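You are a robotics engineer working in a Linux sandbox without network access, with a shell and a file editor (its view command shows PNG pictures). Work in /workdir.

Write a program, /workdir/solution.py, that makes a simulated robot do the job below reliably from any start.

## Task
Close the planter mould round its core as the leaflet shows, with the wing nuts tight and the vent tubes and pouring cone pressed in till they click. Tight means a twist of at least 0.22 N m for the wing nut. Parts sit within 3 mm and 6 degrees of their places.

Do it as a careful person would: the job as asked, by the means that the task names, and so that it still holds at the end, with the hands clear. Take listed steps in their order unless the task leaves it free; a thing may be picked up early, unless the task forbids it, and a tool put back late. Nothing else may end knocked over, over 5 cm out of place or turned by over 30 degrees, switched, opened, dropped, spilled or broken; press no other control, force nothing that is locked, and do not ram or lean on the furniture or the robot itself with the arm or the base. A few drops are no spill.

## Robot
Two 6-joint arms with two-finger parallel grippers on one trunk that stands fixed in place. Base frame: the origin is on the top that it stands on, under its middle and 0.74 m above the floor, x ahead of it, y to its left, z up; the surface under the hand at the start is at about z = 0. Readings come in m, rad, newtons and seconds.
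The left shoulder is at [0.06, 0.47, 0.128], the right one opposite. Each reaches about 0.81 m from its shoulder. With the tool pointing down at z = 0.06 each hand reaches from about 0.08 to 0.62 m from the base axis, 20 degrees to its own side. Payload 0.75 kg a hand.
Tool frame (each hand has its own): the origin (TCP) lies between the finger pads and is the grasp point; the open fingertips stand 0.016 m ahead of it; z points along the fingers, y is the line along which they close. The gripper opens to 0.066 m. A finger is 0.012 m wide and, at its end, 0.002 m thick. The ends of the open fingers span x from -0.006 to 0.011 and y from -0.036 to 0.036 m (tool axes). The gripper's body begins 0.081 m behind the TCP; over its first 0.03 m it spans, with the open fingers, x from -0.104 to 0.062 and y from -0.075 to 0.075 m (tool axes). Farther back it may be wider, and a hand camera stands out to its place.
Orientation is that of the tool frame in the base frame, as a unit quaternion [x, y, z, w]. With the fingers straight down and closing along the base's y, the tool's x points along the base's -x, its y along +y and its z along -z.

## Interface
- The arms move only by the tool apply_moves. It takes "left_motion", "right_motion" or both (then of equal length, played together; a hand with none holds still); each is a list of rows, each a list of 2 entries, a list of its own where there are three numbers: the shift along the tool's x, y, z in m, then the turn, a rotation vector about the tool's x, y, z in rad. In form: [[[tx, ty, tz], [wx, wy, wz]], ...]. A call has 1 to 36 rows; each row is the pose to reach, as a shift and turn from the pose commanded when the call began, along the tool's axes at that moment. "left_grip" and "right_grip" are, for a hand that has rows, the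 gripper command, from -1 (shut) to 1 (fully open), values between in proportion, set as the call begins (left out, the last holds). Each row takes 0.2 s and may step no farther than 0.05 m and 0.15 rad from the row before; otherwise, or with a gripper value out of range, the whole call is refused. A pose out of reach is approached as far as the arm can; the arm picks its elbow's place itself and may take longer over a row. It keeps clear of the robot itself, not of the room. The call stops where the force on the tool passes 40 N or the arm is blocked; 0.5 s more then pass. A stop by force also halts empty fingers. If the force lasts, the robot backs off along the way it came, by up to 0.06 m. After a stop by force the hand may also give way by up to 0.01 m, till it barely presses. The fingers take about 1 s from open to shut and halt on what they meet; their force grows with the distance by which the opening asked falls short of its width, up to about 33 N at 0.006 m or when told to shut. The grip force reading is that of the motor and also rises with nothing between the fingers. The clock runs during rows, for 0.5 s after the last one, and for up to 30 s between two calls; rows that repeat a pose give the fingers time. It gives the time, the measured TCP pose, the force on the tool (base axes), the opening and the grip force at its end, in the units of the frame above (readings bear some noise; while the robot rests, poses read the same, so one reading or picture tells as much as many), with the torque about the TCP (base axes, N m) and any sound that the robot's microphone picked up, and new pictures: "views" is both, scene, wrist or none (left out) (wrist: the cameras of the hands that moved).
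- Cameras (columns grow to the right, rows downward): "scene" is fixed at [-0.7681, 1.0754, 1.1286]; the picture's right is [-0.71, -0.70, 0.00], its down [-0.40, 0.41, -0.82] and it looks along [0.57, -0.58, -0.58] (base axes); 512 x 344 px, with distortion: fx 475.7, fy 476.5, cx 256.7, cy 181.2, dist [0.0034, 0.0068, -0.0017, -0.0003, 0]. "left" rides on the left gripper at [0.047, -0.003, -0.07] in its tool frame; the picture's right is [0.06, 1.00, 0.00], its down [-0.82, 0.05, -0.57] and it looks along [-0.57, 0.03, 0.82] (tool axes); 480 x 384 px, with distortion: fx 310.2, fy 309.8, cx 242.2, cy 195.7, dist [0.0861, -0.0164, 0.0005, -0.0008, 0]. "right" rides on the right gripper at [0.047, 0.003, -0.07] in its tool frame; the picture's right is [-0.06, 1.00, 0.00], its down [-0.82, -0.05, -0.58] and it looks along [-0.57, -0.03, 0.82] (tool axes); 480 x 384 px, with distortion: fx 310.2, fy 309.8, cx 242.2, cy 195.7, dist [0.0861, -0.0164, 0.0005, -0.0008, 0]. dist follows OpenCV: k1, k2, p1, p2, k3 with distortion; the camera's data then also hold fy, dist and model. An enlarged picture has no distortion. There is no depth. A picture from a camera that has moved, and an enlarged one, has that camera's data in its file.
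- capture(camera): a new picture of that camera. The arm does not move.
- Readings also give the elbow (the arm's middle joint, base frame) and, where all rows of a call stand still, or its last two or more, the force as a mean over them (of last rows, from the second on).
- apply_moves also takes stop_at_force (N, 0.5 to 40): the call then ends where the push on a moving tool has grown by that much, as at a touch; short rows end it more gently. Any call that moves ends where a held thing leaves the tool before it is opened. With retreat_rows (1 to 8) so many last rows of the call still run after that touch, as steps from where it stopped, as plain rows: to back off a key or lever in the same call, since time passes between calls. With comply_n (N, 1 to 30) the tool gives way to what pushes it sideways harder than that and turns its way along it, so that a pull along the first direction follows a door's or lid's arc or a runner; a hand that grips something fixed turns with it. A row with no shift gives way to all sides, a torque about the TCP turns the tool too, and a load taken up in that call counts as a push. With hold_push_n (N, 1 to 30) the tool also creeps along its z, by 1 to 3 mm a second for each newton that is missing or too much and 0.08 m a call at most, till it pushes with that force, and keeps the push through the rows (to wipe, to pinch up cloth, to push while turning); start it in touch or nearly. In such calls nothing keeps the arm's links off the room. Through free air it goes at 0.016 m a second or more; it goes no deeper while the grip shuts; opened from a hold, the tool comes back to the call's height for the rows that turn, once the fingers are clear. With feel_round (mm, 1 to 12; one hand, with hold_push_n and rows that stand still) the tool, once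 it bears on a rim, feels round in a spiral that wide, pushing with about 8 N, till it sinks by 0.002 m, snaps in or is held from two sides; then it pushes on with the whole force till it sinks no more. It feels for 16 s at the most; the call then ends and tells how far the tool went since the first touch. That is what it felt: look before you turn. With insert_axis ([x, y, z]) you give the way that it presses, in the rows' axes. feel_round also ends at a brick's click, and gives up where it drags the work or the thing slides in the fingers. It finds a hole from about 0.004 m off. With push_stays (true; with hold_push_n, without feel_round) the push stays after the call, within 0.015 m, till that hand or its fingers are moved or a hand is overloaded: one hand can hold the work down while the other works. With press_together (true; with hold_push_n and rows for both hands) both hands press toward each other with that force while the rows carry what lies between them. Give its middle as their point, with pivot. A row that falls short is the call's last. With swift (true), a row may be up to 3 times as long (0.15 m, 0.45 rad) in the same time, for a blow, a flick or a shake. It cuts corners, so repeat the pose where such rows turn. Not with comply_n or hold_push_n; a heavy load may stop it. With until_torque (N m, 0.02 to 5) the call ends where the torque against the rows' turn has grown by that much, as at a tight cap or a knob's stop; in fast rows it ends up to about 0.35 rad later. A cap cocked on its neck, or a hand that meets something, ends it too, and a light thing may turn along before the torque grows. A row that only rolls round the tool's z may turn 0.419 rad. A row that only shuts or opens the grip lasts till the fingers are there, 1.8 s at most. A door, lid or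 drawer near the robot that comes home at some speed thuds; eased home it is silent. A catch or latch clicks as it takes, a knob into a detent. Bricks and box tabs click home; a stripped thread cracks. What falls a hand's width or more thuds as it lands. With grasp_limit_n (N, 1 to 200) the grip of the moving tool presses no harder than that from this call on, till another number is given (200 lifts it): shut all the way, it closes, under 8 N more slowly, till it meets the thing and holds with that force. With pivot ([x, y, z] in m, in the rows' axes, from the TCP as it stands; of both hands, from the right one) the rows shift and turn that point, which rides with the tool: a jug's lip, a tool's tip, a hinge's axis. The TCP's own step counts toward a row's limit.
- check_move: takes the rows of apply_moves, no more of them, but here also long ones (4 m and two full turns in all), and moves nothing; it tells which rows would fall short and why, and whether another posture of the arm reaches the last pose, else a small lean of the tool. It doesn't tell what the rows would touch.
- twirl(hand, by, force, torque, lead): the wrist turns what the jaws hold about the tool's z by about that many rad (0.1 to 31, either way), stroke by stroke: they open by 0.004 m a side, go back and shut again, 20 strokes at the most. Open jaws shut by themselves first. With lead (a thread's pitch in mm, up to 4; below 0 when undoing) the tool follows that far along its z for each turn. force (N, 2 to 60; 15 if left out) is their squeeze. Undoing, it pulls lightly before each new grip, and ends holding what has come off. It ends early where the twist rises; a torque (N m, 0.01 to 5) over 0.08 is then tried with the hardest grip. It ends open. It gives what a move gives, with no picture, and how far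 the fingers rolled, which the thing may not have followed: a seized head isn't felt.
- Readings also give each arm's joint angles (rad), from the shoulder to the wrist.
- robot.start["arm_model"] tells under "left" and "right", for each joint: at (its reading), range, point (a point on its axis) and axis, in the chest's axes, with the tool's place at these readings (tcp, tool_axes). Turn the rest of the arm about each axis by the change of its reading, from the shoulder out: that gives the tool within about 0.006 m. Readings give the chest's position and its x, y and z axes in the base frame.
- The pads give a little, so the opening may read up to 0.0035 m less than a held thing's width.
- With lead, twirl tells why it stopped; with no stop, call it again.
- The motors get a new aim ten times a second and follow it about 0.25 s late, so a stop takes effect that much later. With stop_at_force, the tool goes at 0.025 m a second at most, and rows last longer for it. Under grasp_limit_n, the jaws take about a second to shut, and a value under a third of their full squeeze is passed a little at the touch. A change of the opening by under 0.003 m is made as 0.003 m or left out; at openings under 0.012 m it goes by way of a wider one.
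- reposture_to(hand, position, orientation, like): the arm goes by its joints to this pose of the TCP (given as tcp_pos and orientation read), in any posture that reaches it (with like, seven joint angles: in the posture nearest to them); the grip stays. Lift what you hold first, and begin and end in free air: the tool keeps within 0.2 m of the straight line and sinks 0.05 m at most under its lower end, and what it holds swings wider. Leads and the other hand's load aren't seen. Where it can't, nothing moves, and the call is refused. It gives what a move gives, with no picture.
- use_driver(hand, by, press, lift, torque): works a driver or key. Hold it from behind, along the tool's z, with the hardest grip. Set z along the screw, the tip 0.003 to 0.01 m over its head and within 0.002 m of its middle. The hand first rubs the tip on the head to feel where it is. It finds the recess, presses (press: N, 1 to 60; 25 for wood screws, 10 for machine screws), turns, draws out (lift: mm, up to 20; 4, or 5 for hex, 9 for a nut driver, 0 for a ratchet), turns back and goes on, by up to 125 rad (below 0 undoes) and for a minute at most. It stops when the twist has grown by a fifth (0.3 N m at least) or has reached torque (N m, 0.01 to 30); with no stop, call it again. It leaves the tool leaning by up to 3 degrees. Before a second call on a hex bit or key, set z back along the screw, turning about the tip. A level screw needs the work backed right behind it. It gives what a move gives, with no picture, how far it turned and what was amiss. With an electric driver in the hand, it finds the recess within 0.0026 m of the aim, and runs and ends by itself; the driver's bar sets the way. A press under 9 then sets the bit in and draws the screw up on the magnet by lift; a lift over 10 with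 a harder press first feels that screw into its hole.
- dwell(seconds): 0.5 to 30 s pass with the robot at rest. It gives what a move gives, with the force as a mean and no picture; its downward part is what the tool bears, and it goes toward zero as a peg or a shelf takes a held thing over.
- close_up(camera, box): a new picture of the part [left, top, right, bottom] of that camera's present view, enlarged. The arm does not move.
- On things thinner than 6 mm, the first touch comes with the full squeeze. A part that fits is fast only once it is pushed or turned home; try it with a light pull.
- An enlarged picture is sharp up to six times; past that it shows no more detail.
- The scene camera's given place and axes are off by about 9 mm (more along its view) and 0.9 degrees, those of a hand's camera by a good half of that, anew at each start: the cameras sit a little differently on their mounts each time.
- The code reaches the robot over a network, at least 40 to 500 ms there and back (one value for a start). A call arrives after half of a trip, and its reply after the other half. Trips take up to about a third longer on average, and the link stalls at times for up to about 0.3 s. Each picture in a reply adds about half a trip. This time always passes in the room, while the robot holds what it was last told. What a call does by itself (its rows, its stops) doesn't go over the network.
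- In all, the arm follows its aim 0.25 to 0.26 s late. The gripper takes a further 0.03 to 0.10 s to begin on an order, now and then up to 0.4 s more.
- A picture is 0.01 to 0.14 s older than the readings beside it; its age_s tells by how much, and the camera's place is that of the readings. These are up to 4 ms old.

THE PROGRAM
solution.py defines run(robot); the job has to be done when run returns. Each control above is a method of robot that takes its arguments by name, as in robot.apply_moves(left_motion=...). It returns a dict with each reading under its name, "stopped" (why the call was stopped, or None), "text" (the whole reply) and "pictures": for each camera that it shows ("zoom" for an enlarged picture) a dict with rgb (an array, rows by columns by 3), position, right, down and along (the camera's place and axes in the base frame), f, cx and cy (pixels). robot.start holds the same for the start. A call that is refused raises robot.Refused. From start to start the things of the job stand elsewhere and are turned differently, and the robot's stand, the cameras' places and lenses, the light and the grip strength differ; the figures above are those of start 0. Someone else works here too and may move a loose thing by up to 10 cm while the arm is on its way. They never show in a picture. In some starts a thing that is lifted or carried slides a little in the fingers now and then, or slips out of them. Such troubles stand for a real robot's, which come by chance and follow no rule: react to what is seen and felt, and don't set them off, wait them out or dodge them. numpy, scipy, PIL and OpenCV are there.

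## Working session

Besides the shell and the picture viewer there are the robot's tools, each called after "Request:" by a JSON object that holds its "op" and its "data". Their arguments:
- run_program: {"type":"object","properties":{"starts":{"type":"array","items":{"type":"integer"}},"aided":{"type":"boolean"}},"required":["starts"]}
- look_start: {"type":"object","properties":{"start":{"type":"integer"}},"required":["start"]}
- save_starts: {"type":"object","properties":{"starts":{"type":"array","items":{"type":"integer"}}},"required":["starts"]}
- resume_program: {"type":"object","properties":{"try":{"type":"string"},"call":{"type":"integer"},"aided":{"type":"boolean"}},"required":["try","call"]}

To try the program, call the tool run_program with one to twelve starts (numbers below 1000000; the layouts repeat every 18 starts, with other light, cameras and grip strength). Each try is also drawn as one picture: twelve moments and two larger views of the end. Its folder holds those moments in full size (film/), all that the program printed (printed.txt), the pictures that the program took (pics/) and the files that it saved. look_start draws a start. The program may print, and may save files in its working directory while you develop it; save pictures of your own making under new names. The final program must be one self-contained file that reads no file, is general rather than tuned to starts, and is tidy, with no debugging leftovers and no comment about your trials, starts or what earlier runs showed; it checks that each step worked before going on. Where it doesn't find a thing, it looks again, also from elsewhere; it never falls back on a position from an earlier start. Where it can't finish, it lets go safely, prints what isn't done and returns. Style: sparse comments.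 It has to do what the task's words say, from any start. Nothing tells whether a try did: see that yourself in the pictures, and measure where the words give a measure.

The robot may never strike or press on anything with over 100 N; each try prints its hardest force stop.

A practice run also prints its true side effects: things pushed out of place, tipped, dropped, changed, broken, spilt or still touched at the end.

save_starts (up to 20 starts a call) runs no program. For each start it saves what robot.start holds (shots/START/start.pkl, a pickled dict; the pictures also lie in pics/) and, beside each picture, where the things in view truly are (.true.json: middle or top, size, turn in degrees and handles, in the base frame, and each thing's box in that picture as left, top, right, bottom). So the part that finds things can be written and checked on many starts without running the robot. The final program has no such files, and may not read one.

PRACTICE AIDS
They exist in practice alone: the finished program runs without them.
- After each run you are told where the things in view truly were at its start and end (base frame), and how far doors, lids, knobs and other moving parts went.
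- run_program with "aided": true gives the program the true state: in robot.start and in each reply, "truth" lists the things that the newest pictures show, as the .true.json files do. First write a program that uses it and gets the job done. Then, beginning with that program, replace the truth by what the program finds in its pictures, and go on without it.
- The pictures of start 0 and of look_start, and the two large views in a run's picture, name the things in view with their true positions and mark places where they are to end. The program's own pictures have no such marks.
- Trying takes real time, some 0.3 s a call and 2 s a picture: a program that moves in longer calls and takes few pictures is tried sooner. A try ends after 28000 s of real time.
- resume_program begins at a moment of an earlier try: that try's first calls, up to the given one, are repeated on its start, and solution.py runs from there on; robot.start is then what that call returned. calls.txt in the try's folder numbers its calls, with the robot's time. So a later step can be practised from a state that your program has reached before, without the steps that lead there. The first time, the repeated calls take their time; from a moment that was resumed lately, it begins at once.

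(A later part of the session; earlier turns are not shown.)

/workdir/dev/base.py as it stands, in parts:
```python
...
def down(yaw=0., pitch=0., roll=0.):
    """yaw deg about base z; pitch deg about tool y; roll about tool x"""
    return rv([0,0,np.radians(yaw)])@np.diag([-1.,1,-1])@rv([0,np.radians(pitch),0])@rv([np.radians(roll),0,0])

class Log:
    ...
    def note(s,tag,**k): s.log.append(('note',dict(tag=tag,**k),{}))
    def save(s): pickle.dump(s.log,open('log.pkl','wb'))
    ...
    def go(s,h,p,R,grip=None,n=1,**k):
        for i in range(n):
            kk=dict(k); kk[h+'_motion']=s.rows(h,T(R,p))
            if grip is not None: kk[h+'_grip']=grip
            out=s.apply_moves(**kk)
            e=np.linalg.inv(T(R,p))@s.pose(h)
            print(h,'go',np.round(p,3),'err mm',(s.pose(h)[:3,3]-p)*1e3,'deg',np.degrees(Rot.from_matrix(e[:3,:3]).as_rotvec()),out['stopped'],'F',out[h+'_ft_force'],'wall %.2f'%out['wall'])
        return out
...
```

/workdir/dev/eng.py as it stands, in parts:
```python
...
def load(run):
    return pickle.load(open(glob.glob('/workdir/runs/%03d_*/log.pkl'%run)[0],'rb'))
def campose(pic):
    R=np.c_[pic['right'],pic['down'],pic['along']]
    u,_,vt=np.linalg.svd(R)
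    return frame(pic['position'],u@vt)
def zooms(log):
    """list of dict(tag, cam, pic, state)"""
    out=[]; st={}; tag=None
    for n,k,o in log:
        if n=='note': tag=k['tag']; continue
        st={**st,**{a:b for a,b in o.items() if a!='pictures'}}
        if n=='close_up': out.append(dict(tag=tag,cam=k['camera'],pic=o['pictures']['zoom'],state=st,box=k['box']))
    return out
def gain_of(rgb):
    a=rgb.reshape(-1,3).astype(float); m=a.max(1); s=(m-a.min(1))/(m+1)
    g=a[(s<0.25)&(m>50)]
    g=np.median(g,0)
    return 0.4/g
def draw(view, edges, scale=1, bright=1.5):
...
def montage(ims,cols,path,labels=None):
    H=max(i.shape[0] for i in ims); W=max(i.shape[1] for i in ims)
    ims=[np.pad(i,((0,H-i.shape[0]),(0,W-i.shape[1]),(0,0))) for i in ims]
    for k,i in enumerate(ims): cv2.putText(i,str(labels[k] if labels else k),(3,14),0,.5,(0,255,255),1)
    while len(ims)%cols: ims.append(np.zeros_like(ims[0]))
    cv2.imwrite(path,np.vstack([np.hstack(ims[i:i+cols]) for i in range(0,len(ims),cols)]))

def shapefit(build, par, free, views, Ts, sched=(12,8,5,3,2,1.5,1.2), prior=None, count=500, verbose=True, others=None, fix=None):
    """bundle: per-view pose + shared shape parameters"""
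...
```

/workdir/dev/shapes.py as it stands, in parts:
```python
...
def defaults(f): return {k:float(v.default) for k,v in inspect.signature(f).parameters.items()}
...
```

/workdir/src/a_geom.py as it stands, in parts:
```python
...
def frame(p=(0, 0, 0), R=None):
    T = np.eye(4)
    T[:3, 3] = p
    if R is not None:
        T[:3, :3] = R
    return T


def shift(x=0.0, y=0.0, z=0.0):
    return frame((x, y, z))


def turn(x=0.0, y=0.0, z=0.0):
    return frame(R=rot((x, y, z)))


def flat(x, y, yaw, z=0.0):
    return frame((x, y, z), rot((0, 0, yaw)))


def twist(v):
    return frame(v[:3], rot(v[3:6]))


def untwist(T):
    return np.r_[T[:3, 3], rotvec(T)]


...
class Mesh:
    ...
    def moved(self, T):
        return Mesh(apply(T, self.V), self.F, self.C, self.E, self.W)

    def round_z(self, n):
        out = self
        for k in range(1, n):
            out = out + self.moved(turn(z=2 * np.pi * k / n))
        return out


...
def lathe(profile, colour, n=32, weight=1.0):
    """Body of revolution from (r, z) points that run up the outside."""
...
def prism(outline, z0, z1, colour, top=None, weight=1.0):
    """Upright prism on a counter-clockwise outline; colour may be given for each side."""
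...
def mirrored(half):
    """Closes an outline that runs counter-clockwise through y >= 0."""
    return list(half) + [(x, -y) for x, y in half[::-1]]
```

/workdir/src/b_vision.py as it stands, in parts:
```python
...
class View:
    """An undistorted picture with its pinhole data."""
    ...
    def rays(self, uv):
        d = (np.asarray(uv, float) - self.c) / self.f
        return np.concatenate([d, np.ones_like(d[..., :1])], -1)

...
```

```bash
cd /workdir/dev; cat >> shapes.py <<'EOF'
def quarter(ro=62,ri=55,rf=84,ft=4,bt=6,rb=79,fh=84,lt=4,hr=4.3,lw=10,lw2=8.5,lr=81.5,hc=72,h=90,lc=4):
    a=np.linspace(-np.pi/4,np.pi/4,13)
    wall=[(ro*np.cos(t),ro*np.sin(t)) for t in a]+[(ri*np.cos(t),ri*np.sin(t)) for t in a[::-1]]
    m=prism(wall,0,h,[YELLOW]*12+[LINER]+[LINER]*12+[LINER],ORANGE,weight=([1]*14+[0.2]*11+[1])*2)
    fl=[(ro-0.2,0),(rf,0),(rf,bt),(rb,bt),(rb,ft),(ro-0.2,ft)]
    m+=prism(fl,0,fh,[ORANGE]+[YELLOW]*5,YELLOW).moved(turn(z=-np.pi/4))
    m+=prism([(x,-y) for x,y in fl[::-1]],0,fh,YELLOW).moved(turn(z=np.pi/4))
    m+=prism(mirrored([(lr,lw2-lc),(lr-0.3*lc,lw2-0.3*lc),(lr-lc,lw2),(60.5,lw)]),0,lt,YELLOW)
    z=lt+0.05
    m+=lathe([(hr+0.3,z),(hr,z),(0,z)],[YELLOW,HOLE],16,[0,1,0]).moved(shift(hc*MM))
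    return m
def clip(back=8.5,front=-8.5,w=10.5,iw=7,ib=2,il=-5.5,lw=5,r=3,h=84,w2=7,lw2=5):
    half=[(back,w-r),(back-0.3*r,w-0.3*r),(back-r,w),(front,w),(front,lw),(il,lw),(il,iw),(ib,iw)]
    out=half+[(x,-y) for x,y in half[::-1]]
    return prism(out,0,h,BLACK)
def nut(r0=9,r1=6.8,hh=10.5,hr=4,t=1.6,x0=7.5,z0=1.5,x1=11.5,z1=3,x2=18.8,z2=12,x3=20,z3=19.5,x4=18.3,z4=22.5,x5=14.5,z5=22.3,x6=6.3,z6=10.5):
    m=lathe([(hr,hh),(hr,0),(r0,0),(r1,hh),(hr,hh)],STEEL,32)
    w=prism([(x0,z0),(x1,z1),(x2,z2),(x3,z3),(x4,z4),(x5,z5),(x6,z6)],-t,t,STEEL).moved(turn(x=np.pi/2))
    return m+w.round_z(2)
def tube(r=6.5,sr=4,st=3,sl=8,ch=2,L=49,ri=3,ri2=4):
    return lathe([(ri,10),(ri,0),(st+0.01,0),(sr,ch),(sr,sl),(r,sl),(r,L),(ri2,L),(ri2,30)],BLUE,32,[0,.3,1,1,1,1,1,.5,0])
def cone(R=26,Ri=24.3,H=58,hb=47,nr=14,nz=22,sl=15,sr=8.3,st=7,ch=2):
    return lathe([(0,0),(st,0),(sr,ch),(sr,sl),(nr,sl),(nr,nz),(R,hb),(R,H),(Ri,H),(Ri,hb),(5,nz)],WHITE,48,[0,1,1,1,1,1,1,1,1,.3,0])
def core(r0=29,r1=27,r2=24,h=69,c=3):
    return lathe([(0,0),(r0,0),(r1,h-c),(r2,h),(0,h)],GREEN,48)
CAL={'right':([-0.9404,0.0988,0.1143,2.7748,-0.0166,0.4316],[-3.4505,-4.2867,4.5471],[-0.2394,0.3364,0.2461]),
     'left':([-0.5354,-0.361,0.2462,1.4915,-0.3079,2.1381],[3.3463,-0.3601,1.3342],[0.058,-0.4631,-0.5362])}
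def truecam(z,AM):
    from kin0 import Kin,J
    h=z['cam']; K=Kin(AM[h]); q=np.array(z['state'][h+'_joint angles'])[J]; o,p,w=map(np.array,CAL[h])
    return K.fk(q+o*DEG)@inv(K.fk(q))@campose(z['pic'])@twist(np.r_[p*MM,w*DEG])
EOF
cat > fit_parts.py <<'EOF'
from shapes import *
log=load(6); AM=log[0][2]['arm_model']; ZZ=zooms(log)
gs={h:gain_of([z for z in ZZ if z['cam']==h][0]['pic']['rgb']) for h in('left','right')}
def get(tag): 
    Z=[z for z in ZZ if z['tag']==tag][1::2]
    return Z,[View(z['pic'],gs[z['cam']]) for z in Z]
ims=[]
def do(tag,f,W,fixed,show,s0=(14,10,7,5),prior=[.001]*3+[.01]*3,**kw):
    Z,views=get(tag); Ts=[inv(truecam(z,AM))@W for z in Z]
    par=defaults(f)
    par,Ts,es=shapefit(f,par,[],views,Ts,sched=s0,verbose=False,prior=[.003]*3+[.03]*3)
    Wm=W@twist(np.median([untwist(inv(W)@truecam(z,AM)@T) for z,T in zip(Z,Ts)],0))
    for rep in range(3):
        Ts=[inv(truecam(z,AM))@Wm for z in Z]
        par,Ts,es=shapefit(f,par,[k for k in par if k not in fixed],views,Ts,sched=(9,7,5,4,3,2,1.5,1.2),prior=prior,verbose=rep==2,count=600)
        Wm=Wm@twist(np.median([untwist(inv(Wm)@truecam(z,AM)@T) for z,T in zip(Z,Ts)],0))
    print(tag,'pose',untwist(inv(W)@Wm)*[1e3,1e3,1e3,57,57,57], Wm[:3,3])
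    print(np.array([untwist(inv(Wm)@truecam(z,AM)@T) for z,T in zip(Z,Ts)]).std(0)*[1e3,1e3,1e3,57,57,57])
    for i in show: ims.append(draw(views[i],[es[i]],bright=1.2))
do('quarter',quarter,flat(.335,.284,125*DEG)@shift(-.06),['hc'],[0,3,5,7])
do('clip',clip,flat(.299,.384,90*DEG,.005),['h','back','w'],[1,3,4,6],s0=(20,14,10,7))
montage(ims,4,'/workdir/tmp/a.png')
EOF
time python3 fit_parts.py
```

```text
{'ro': '61.67+-0.07', 'ri': '54.97+-0.08', 'rf': '83.42+-0.09', 'ft': '4.41+-0.04', 'bt': '6.62+-0.04', 'rb': '78.00+-0.08', 'fh': '88.88+-0.18', 'lt': '5.00+-0.19', 'hr': '4.21+-0.07', 'lw': '11.80+-0.10', 'lw2': '9.67+-0.12', 'lr': '82.97+-0.12', 'h': '89.19+-0.19', 'lc': '5.94+-0.32'}
quality [0.81 0.76 0.79 0.78 0.72 0.73 0.81 0.77 0.82 0.69] rms [0.77 0.77 0.76 0.83 0.86 0.85 0.78 0.7  0.81 0.8 ]
quarter pose [-1.0632 -0.5279  1.3402 -0.0594  0.639   0.3825] [0.3705 0.2343 0.0013]
[0.2875 0.3272 0.3555 0.1744 0.0819 0.087 ]
{'front': '-7.83+-0.03', 'iw': '7.64+-0.02', 'ib': '2.34+-0.02', 'il': '-4.96+-0.03', 'lw': '5.34+-0.02', 'r': '2.49+-0.06', 'w2': '7.00+-1.00', 'lw2': '5.00+-1.00'}
quality [0.78 0.76 0.82 0.82 0.81 0.76 0.82] rms [0.6  0.45 0.64 0.64 0.53 0.63 0.64]
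clip pose [-0.7405 -0.0901 -0.1841 -0.1891  0.0862  0.0006] [0.2991 0.3833 0.0048]
[0.2975 0.2628 0.618  0.1351 0.2419 0.2332]
real	0m6.083s
user	0m5.850s
sys	0m0.375s
```

View /workdir/tmp/a.png

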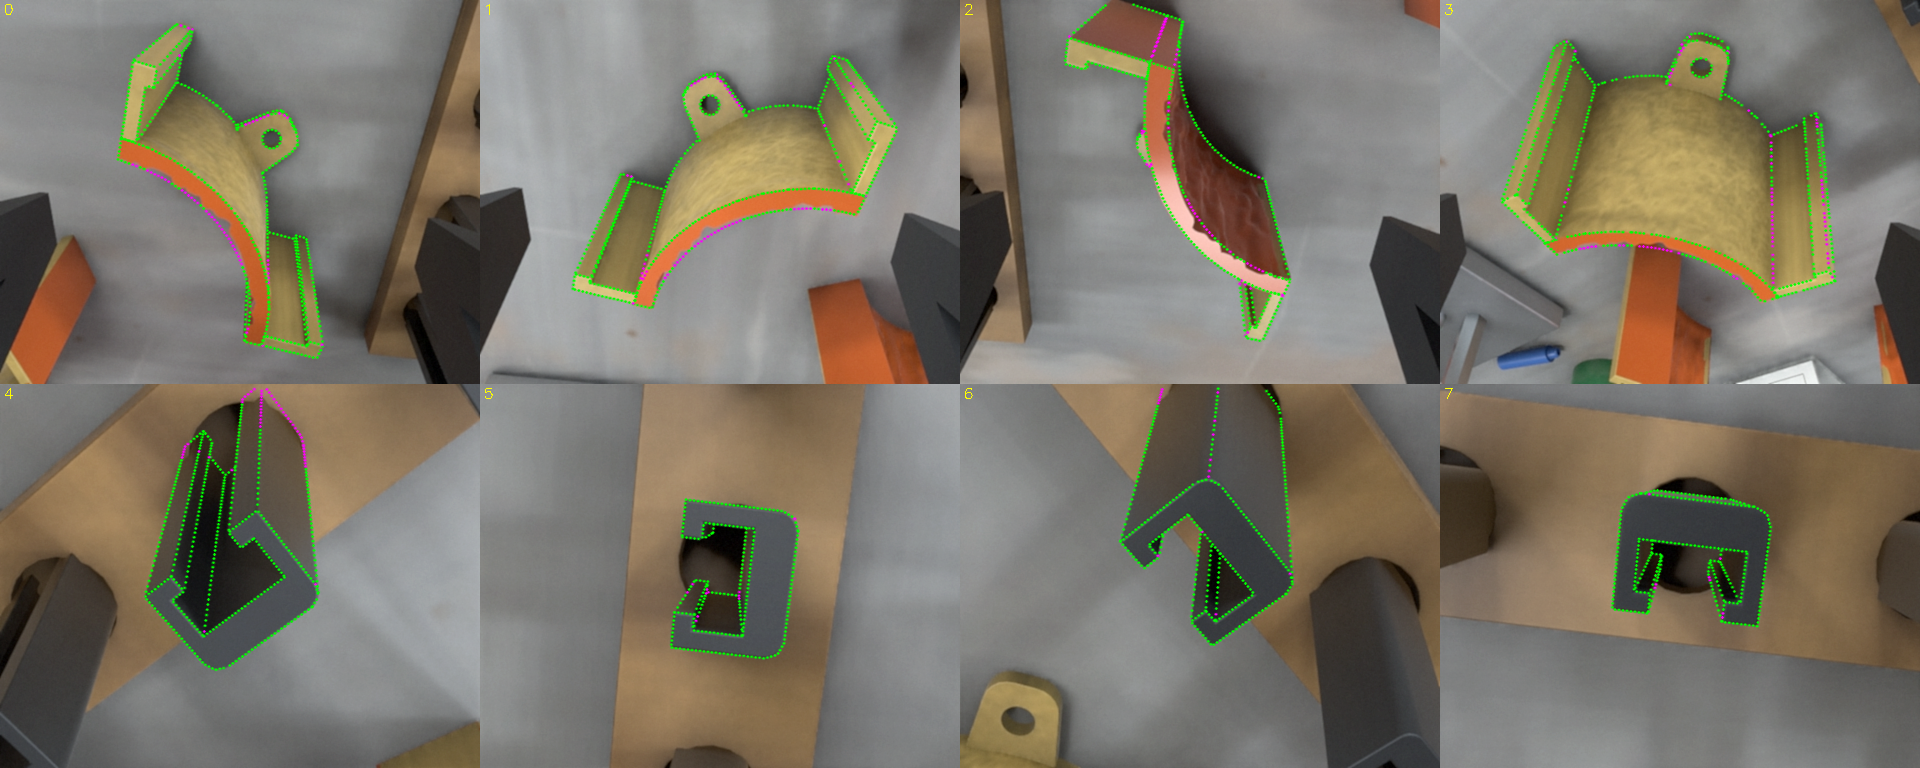

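```bash
cd /workdir/dev; cat >> shapes.py <<'EOF'
def quarter(ro=62,ri=55,re=55,rf=84,ft=4.5,bt=6.7,rb=78.5,fh=89.5,lt=5,hr=4.2,lw=11.8,lw2=9.7,lr=83,hc=72,h=89.7,lc=6,g=0.1,g2=0.1,rob=62,rb2=78.5):
    a=np.linspace(-np.pi/4+g/ro,np.pi/4-g2/ro,17)
    wall=[(ro*np.cos(t),ro*np.sin(t)) for t in a]+[((re if k in(0,16) else ri)*np.cos(t),(re if k in(0,16) else ri)*np.sin(t)) for k,t in enumerate(a[::-1])]
    m=prism(wall,0,h,[YELLOW]*16+[LINER]+[LINER]*16+[LINER],ORANGE,weight=([1]*18+[0.1]*15+[1])*2)
    m.V[:17,:2]*=rob/ro
    fl=lambda g:[(ro-0.3,g),(rf,g),(rf,bt),(rb,bt),(rb2,ft),(ro-0.3,ft)]
    m+=prism(fl(g),0,fh,[ORANGE]+[YELLOW]*5,YELLOW).moved(turn(z=-np.pi/4))
    m+=prism([(x,-y) for x,y in fl(g2)[::-1]],0,fh,YELLOW).moved(turn(z=np.pi/4))
    m+=prism(mirrored([(lr,lw2-lc),(lr-0.3*lc,lw2-0.3*lc),(lr-lc,lw2),(60.5,lw)]),0,lt,YELLOW)
    z=lt+0.05
    m+=lathe([(hr+0.3,z),(hr,z),(0,z)],[YELLOW,HOLE],16,[0,1,0]).moved(shift(hc*MM))
    return m
def clip(back=8.3,front=-8.2,w=10.5,iw=7.6,ib=2.1,il=-5.2,lw=5.3,r=2.8,h=84,iw2=7.6,lw2=5.3,w2=10.5):
    half=[(back,w-r),(back-0.076*r,w-0.617*r),(back-0.293*r,w-0.293*r),(back-0.617*r,w-0.076*r),(back-r,w),(front,w2),(front,lw),(il,lw2),(il,iw2),(ib,iw)]
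    return prism(mirrored(half),0,h,BLACK,weight=[0]*20+[1]*20)
EOF
python3 - <<'EOF'
s=open('fit_parts.py').read()
s=s[:s.index("do('quarter'")]
open('fit_base.py','w').write(s)
EOF
cat > fit_parts.py <<'EOF'
from fit_base import *
do('quarter',quarter,flat(.335,.284,125*DEG)@shift(-.061),['h'],[1,5],s0=(8,5))
do('clip',clip,flat(.299,.3835,90*DEG,.005),['h','back'],[1,6],s0=(10,7))
def lying(x,y,yaw,z,mid): return frame((x,y,z))@turn(z=yaw*DEG)@turn(x=np.pi/2)@shift(z=-mid)
Z,views=get('nut')
for yaw in (51,231):
    W=lying(.419,-.5,yaw,.009,.0115); Ts=[inv(truecam(z,AM))@W for z in Z]
    shapefit(nut,defaults(nut),[],views,Ts,sched=(20,14,10,7,5,3),prior=[.001]*3+[.03]*3)
Z,views=get('tube')
for yaw in (73,163,253,343):
    W=lying(.319,-.477,yaw,.0065,.0245); Ts=[inv(truecam(z,AM))@W for z in Z]
    shapefit(tube,defaults(tube),[],views,Ts,sched=(20,14,10,7,5,3),prior=[.001]*3+[.03]*3)
Z,views=get('cone')
for z,uv in zip(Z,[(230,228),(265,267),(325,270),(260,207)]):
    C=truecam(z,AM); d=C[:3,:3]@View(z['pic'],[1,1,1]).rays(uv); print([C[:3,3]+d*(zz-C[2,3])/d[2] for zz in (.05,.055,.06,.065)])
montage(ims,4,'/workdir/tmp/a.png')
EOF
time python3 fit_parts.py
```

```text
{'ro': '61.95+-0.09', 'ri': '55.93+-0.12', 're': '54.61+-0.10', 'rf': '83.63+-0.10', 'ft': '4.15+-0.08', 'bt': '6.33+-0.08', 'rb': '78.15+-0.10', 'fh': '89.15+-0.07', 'lt': '5.16+-0.17', 'hr': '4.23+-0.07', 'lw': '11.78+-0.11', 'lw2': '9.71+-0.12', 'lr': '82.55+-0.13', 'hc': '71.46+-0.13', 'lc': '5.99+-0.32', 'g': '-0.16+-0.09', 'g2': '-0.27+-0.09', 'rob': '60.68+-0.10', 'rb2': '78.57+-0.11'}
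quality [0.81 0.76 0.81 0.76 0.76 0.73 0.81 0.77 0.84 0.7 ] rms [0.71 0.82 0.67 0.76 0.77 0.98 0.7  0.62 0.71 0.74]
quarter pose [ 0.3427 -0.6339 -0.3823 -0.0317  0.1759  0.3523] [ 0.3703  0.2347 -0.0004]
[0.4012 0.3722 0.2595 0.1089 0.0895 0.1102]
{'front': '-8.23+-0.05', 'w': '10.62+-0.04', 'iw': '7.77+-0.04', 'ib': '2.09+-0.03', 'il': '-5.25+-0.05', 'lw': '5.39+-0.06', 'r': '3.06+-0.10', 'iw2': '7.71+-0.04', 'lw2': '5.42+-0.06', 'w2': '10.61+-0.04'}
quality [0.86 0.86 0.85 0.86 0.85 0.86 0.84] rms [0.36 0.35 0.5  0.49 0.5  0.41 0.54]
clip pose [-0.0021 -0.1536 -1.4334  0.0047  0.1702 -0.0331] [0.2992 0.3835 0.0036]
[0.1484 0.2767 0.6064 0.2025 0.2503 0.1011]
{}
quality [0.8  0.84 0.77 0.8  0.84 0.82 0.82 0.82] rms [2.07 2.14 1.9  2.2  1.89 1.93 1.79 1.95]
{}
quality [0.48 0.48 0.48 0.57 0.5  0.54 0.46 0.56] rms [1.61 1.78 1.74 1.87 1.59 2.07 1.94 1.62]
{}
quality [0.16 0.03 0.02] rms [2.17 1.11 0.99]
{}
quality [0.86 0.86 0.86] rms [1.49 1.64 1.43]
{}
quality [0.02 0.02 0.02] rms [0.97 1.01 1.1 ]
{}
quality [0.63 0.63 0.62] rms [1.31 1.16 1.38]
[array([ 0.4969, -0.1262,  0.05  ]), array([ 0.4946, -0.1262,  0.055 ]), array([ 0.4924, -0.1262,  0.06  ]), array([ 0.4901, -0.1262,  0.065 ])]
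[array([ 0.4993, -0.1245,  0.05  ]), array([ 0.4939, -0.1278,  0.055 ]), array([ 0.4885, -0.131 ,  0.06  ]), array([ 0.4831, -0.1342,  0.065 ])]
[array([ 0.5026, -0.1176,  0.05  ]), array([ 0.4913, -0.1298,  0.055 ]), array([ 0.4801, -0.1421,  0.06  ]), array([ 0.4689, -0.1543,  0.065 ])]
[array([ 0.4967, -0.1261,  0.05  ]), array([ 0.4957, -0.1283,  0.055 ]), array([ 0.4948, -0.1305,  0.06  ]), array([ 0.4938, -0.1328,  0.065 ])]
real	0m7.668s
user	0m7.704s
sys	0m0.252s
```

```bash
cd /workdir/dev; cat >> fit_base.py <<'EOF'
def lying(x,y,yaw,z,mid): return frame((x,y,z))@turn(z=yaw*DEG)@turn(x=np.pi/2)@shift(z=-mid)
EOF
cat > fit_parts.py <<'EOF'
from fit_base import *
do('nut',nut,lying(.419,-.5,51,.009,.0115),['r0'],[1,4,6],s0=(20,14,10,7,5))
do('tube',tube,lying(.319,-.477,163,.0065,.0245),['L','ri2'],[0,2],s0=(20,14,10,7,5))
do('cone',cone,flat(.4945,-.127,0),[],[1,2,3],s0=(20,14,10,7,5),prior=[.0005]*3+[.003]*3)
montage(ims,4,'/workdir/tmp/a.png')
EOF
time python3 fit_parts.py
```

```text
{'r1': '6.48+-0.03', 'hh': '10.86+-0.03', 'hr': '4.05+-0.03', 't': '0.26+-0.01', 'x0': '8.60+-0.04', 'z0': '3.06+-0.05', 'x1': '11.34+-0.07', 'z1': '3.46+-0.06', 'x2': '18.96+-0.04', 'z2': '11.14+-0.05', 'x3': '18.90+-0.04', 'z3': '20.48+-0.08', 'x4': '16.65+-0.09', 'z4': '22.22+-0.06', 'x5': '12.19+-0.04', 'z5': '21.58+-0.06', 'x6': '6.68+-0.03', 'z6': '11.18+-0.07'}
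quality [0.78 0.83 0.7  0.78 0.81 0.65 0.7  0.79] rms [0.6  0.58 0.9  0.66 0.82 1.17 1.14 0.72]
nut pose [-1.0253  2.8529 -1.9948 -0.8511  0.2734 -0.3348] [ 0.4079 -0.4923  0.0119]
[1.1493 1.3388 1.7406 0.5011 0.5652 0.6228]
{'r': '6.30+-0.02', 'sr': '3.75+-0.03', 'st': '2.66+-0.10', 'sl': '7.07+-0.05', 'ch': '1.45+-0.19', 'ri': '2.47+-0.30'}
quality [0.87 0.87 0.85] rms [0.24 0.26 0.39]
tube pose [ 0.7917 -0.6616 -0.192  -0.5365  0.75   -0.0968] [ 0.311  -0.5004  0.0058]
[0.0916 0.2894 0.1334 0.2217 0.161  0.0261]
{'R': '25.99+-0.05', 'Ri': '26.03+-0.05', 'H': '57.08+-0.24', 'hb': '43.15+-0.26', 'nr': '14.11+-0.10', 'nz': '21.56+-0.34', 'sl': '17.39+-0.28', 'sr': '8.22+-0.10', 'st': '5.76+-0.28', 'ch': '4.01+-0.44'}
quality [0.82 0.67 0.72 0.8 ] rms [0.47 0.47 0.55 0.42]
cone pose [ 2.1     0.5369 -2.1565 -0.3205 -0.0189 -0.0924] [ 0.4966 -0.1265 -0.0022]
[0.3967 0.5144 0.5133 0.0908 0.102  0.0038]
real	0m6.331s
user	0m6.380s
sys	0m0.195s
```

View /workdir/tmp/a.png

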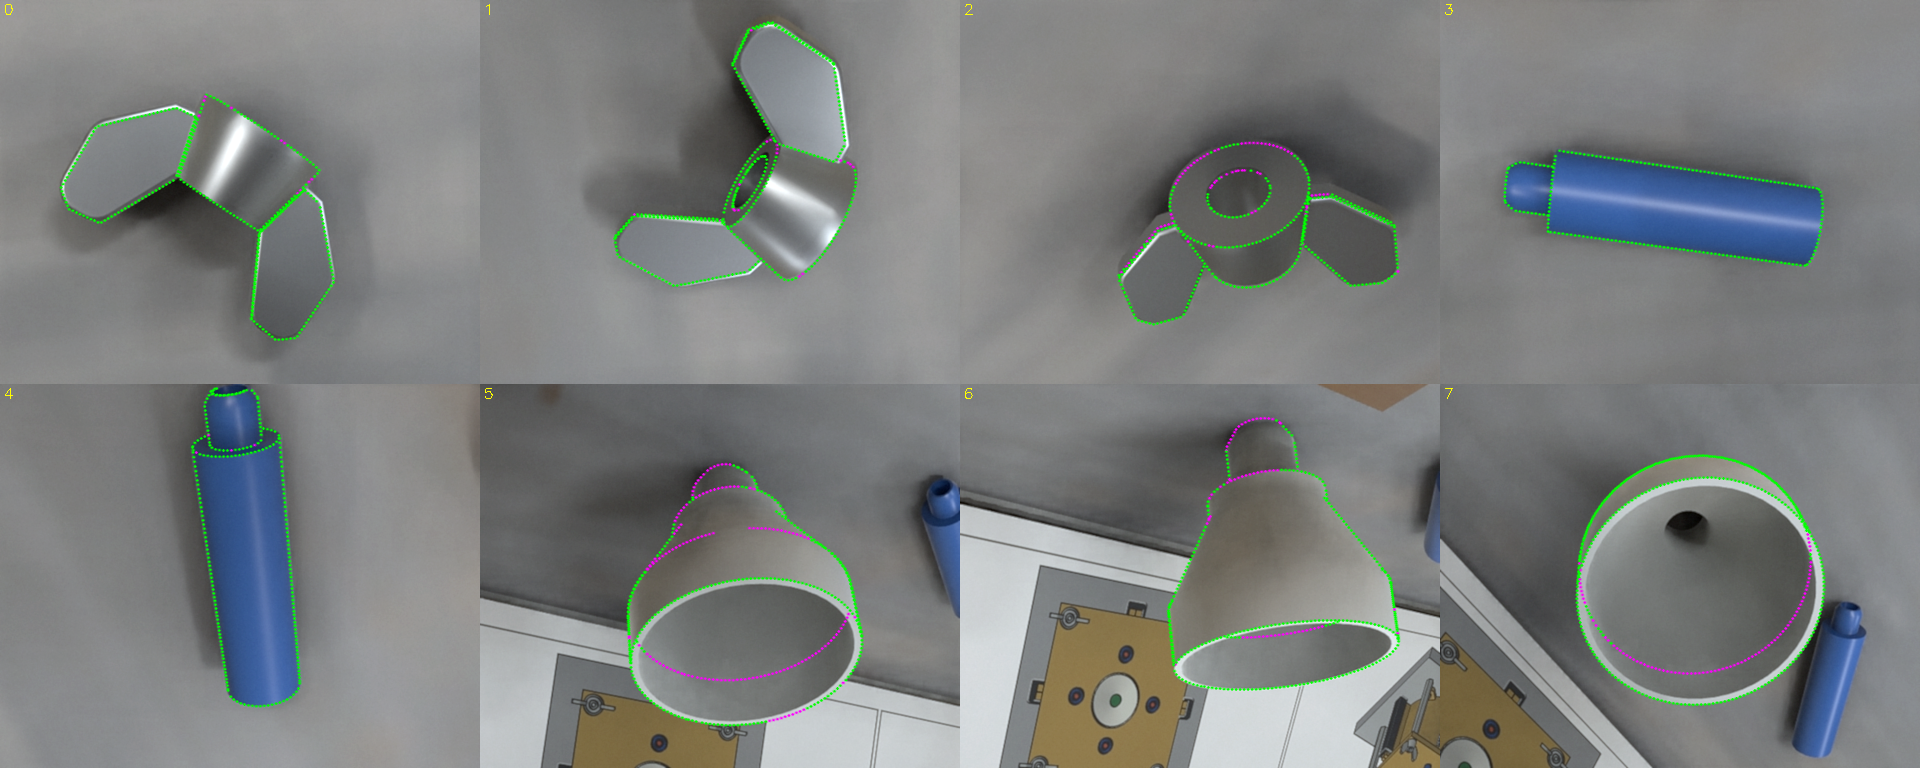

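```bash
cd /workdir/dev; cat >> shapes.py <<'EOF'
def nut(r0=9,r1=6.6,hh=11,hr=4.05,t=1.6,x0=8.3,z0=2,x1=11.8,z1=3,x2=19.9,z2=11.2,x3=19.6,z3=19.7,x7=18.9,z7=21.4,x4=17.4,z4=22.7,x8=15.5,z8=22.9,x5=12.3,z5=22.2,x6=6.2,z6=11.2):
    m=lathe([(hr,hh),(hr,0),(r0,0),(r1,hh),(hr,hh)],STEEL,32)
    w=prism([(x0,z0),(x1,z1),(x2,z2),(x3,z3),(x7,z7),(x4,z4),(x8,z8),(x5,z5),(x6,z6)],-t,t,STEEL).moved(turn(x=np.pi/2))
    return m+w.round_z(2)
def cone(R=26,Ri=24.3,H=55,hb=41,nr=14,nz=19.5,sl=15.2,sr=8.2,st=6,ch=3):
    return lathe([(0,0),(st,0),(sr,ch),(sr,sl),(nr,sl),(nr,nz),(R,hb),(R,H),(Ri,H),(Ri,hb),(5,nz)],WHITE,48,[0,1,1,1,1,1,1,1,1,0,0])
EOF
cat > fit_parts.py <<'EOF'
from fit_base import *
Z,views=get('nut'); W=lying(.419,-.5,51,.009,.0115)
Ts=[inv(truecam(z,AM))@W for z in Z]; par=defaults(nut)
par,Ts,es=shapefit(nut,par,[],views,Ts,sched=(14,10,7,5,3),prior=[.002]*3+[.02]*3)
par,Ts,es=shapefit(nut,par,[k for k in par if k not in('r0',)],views,Ts,sched=(3,3,2,2,1.5,1.5,1),prior=[.002]*3+[.02]*3)
print(np.array([untwist(inv(W)@truecam(z,AM)@T) for z,T in zip(Z,Ts)])*[1e3,1e3,1e3,57,57,57])
Z,views=get('cone'); W=flat(.4966,-.1265,0)
Ts=[inv(truecam(z,AM))@W for z in Z]; par=defaults(cone)
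par,Ts,es=shapefit(cone,par,[],views,Ts,sched=(5,3,2),prior=[.001]*3+[.005]*3)
par,Ts,es=shapefit(cone,par,list(par),views,Ts,sched=(3,2,2,1.5,1.5,1),prior=[.0005]*3+[.003]*3)
print(np.array([untwist(inv(W)@truecam(z,AM)@T) for z,T in zip(Z,Ts)])*[1e3,1e3,1e3,57,57,57])
Z=zooms(load(5)); Z=[Z[i] for i in (7,8,23,24,26,27)]
views=[View(z['pic'],gs[z['cam']]) for z in Z]; W=flat(.5,.069,0)
Ts=[inv(truecam(z,AM))@W for z in Z]; par=defaults(core)
par,Ts,es=shapefit(core,par,list(par),views,Ts,sched=(5,3,2,2,1.5,1.5,1),prior=[.0005]*3+[.003]*3)
EOF
python3 fit_parts.py
cd ..; cat > solution.py <<'EOF'
import sys; sys.path.insert(0,'/workdir/dev')
from base import *
def run(robot):
    r=Log(robot)
    try:
        r.go('left',[0.20,0.40,0.25],down(0))
        r.go('right',[0.20,-0.40,0.25],down(0))
        still=[[[0,0,0],[0,0,0]]]*6
        for g in (1,0.3,-0.4,-1):
            r.apply_moves(left_motion=still,right_motion=still,left_grip=g,right_grip=g)
            r.note('fingers')
            for h in ('left','right'):
                r.close_up(camera=h,box=[0,0,480,384])
                r.close_up(camera=h,box=[120,90,360,282])
    finally: r.save()
EOF
```

```text
{}
quality [0.81 0.87 0.8  0.84 0.84 0.86 0.84 0.83] rms [1.64 1.49 1.44 1.34 1.58 1.34 1.59 1.71]
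{'r1': '6.85+-0.03', 'hh': '10.63+-0.03', 'hr': '4.12+-0.02', 't': '1.54+-0.01', 'x0': '8.76+-0.04', 'z0': '2.77+-0.04', 'x1': '11.32+-0.04', 'z1': '3.01+-0.04', 'x2': '18.68+-0.04', 'z2': '10.83+-0.05', 'x3': '18.67+-0.04', 'z3': '19.02+-0.22', 'x7': '18.21+-0.12', 'z7': '20.37+-0.20', 'x4': '17.04+-0.08', 'z4': '21.58+-0.06', 'x8': '14.28+-0.31', 'z8': '21.68+-0.06', 'x5': '11.88+-0.04', 'z5': '21.25+-0.07', 'x6': '6.58+-0.03', 'z6': '10.86+-0.06'}
quality [0.74 0.82 0.73 0.75 0.76 0.75 0.79 0.71] rms [0.55 0.55 0.57 0.75 0.66 0.77 0.58 0.84]
[[-1.5501  3.4937 -2.8711  0.2306  0.3252  1.3864]
 [-0.5204  4.2844 -1.4315 -1.1388  0.8419  1.3335]
 [-3.3049  3.2725 -5.652   0.2646 -0.0481 -0.3847]
 [-5.7277  3.4214 -1.9113 -0.0114 -0.336  -0.4462]
 [-2.1992  3.4817  0.4942 -0.6031  0.2922 -0.6389]
 [-4.4413  3.4514  2.3516  0.7512  0.0667 -0.4156]
 [ 0.8685  4.3192 -6.5219  0.4008  0.0767 -0.4013]
 [ 1.4912  3.3037 -2.1416  0.5585 -0.0169 -2.354 ]]
{}
quality [0.88 0.75 0.8  0.84] rms [0.3  0.54 0.64 0.36]
{'R': '25.97+-0.04', 'Ri': '24.29+-0.04', 'H': '55.18+-0.23', 'hb': '41.23+-0.26', 'nr': '14.06+-0.09', 'nz': '19.49+-0.33', 'sl': '15.39+-0.28', 'sr': '8.26+-0.10', 'st': '7.00+-0.25', 'ch': '2.37+-0.46'}
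quality [0.87 0.73 0.74 0.83] rms [0.23 0.26 0.49 0.3 ]
[[-0.0936  0.1815  0.2665 -0.1374 -0.0083 -0.0312]
 [-0.2363  0.0716 -0.3079 -0.2095  0.058  -0.0087]
 [-0.9349  1.0978 -1.0686 -0.2784  0.1538  0.0038]
 [ 0.1528  0.0326  0.163   0.0592  0.0703 -0.0185]]
{'r0': '28.38+-0.25', 'r1': '25.94+-0.26', 'r2': '23.50+-0.33', 'h': '68.70+-0.33', 'c': '3.12+-0.86'}Traceback (most recent call last):
  File "/workdir/dev/fit_parts.py", line 15, in <module>
    par,Ts,es=shapefit(core,par,list(par),views,Ts,sched=(5,3,2,2,1.5,1.5,1),prior=[.0005]*3+[.003]*3)
              ~~~~~~~~^^^^^^^^^^^^^^^^^^^^^^^^^^^^^^^^^^^^^^^^^^^^^^^^^^^^^^^^^^^^^^^^^^^^^^^^^^^^^^^^
  File "/workdir/dev/eng.py", line 77, in shapefit
    print('quality',np.round([e.quality() for e in es],2),'rms',np.round([np.sqrt((e.res**2@e.sure)/e.sure.sum()) for e in es],2))
                              ~~~~~~~~~^^
  File "/workdir/src/b_vision.py", line 168, in quality
    return (self.sure @ self.weight) / (self.weight.sum() + 3)
            ^^^^^^^^^
AttributeError: 'Edges' object has no attribute 'sure'
```

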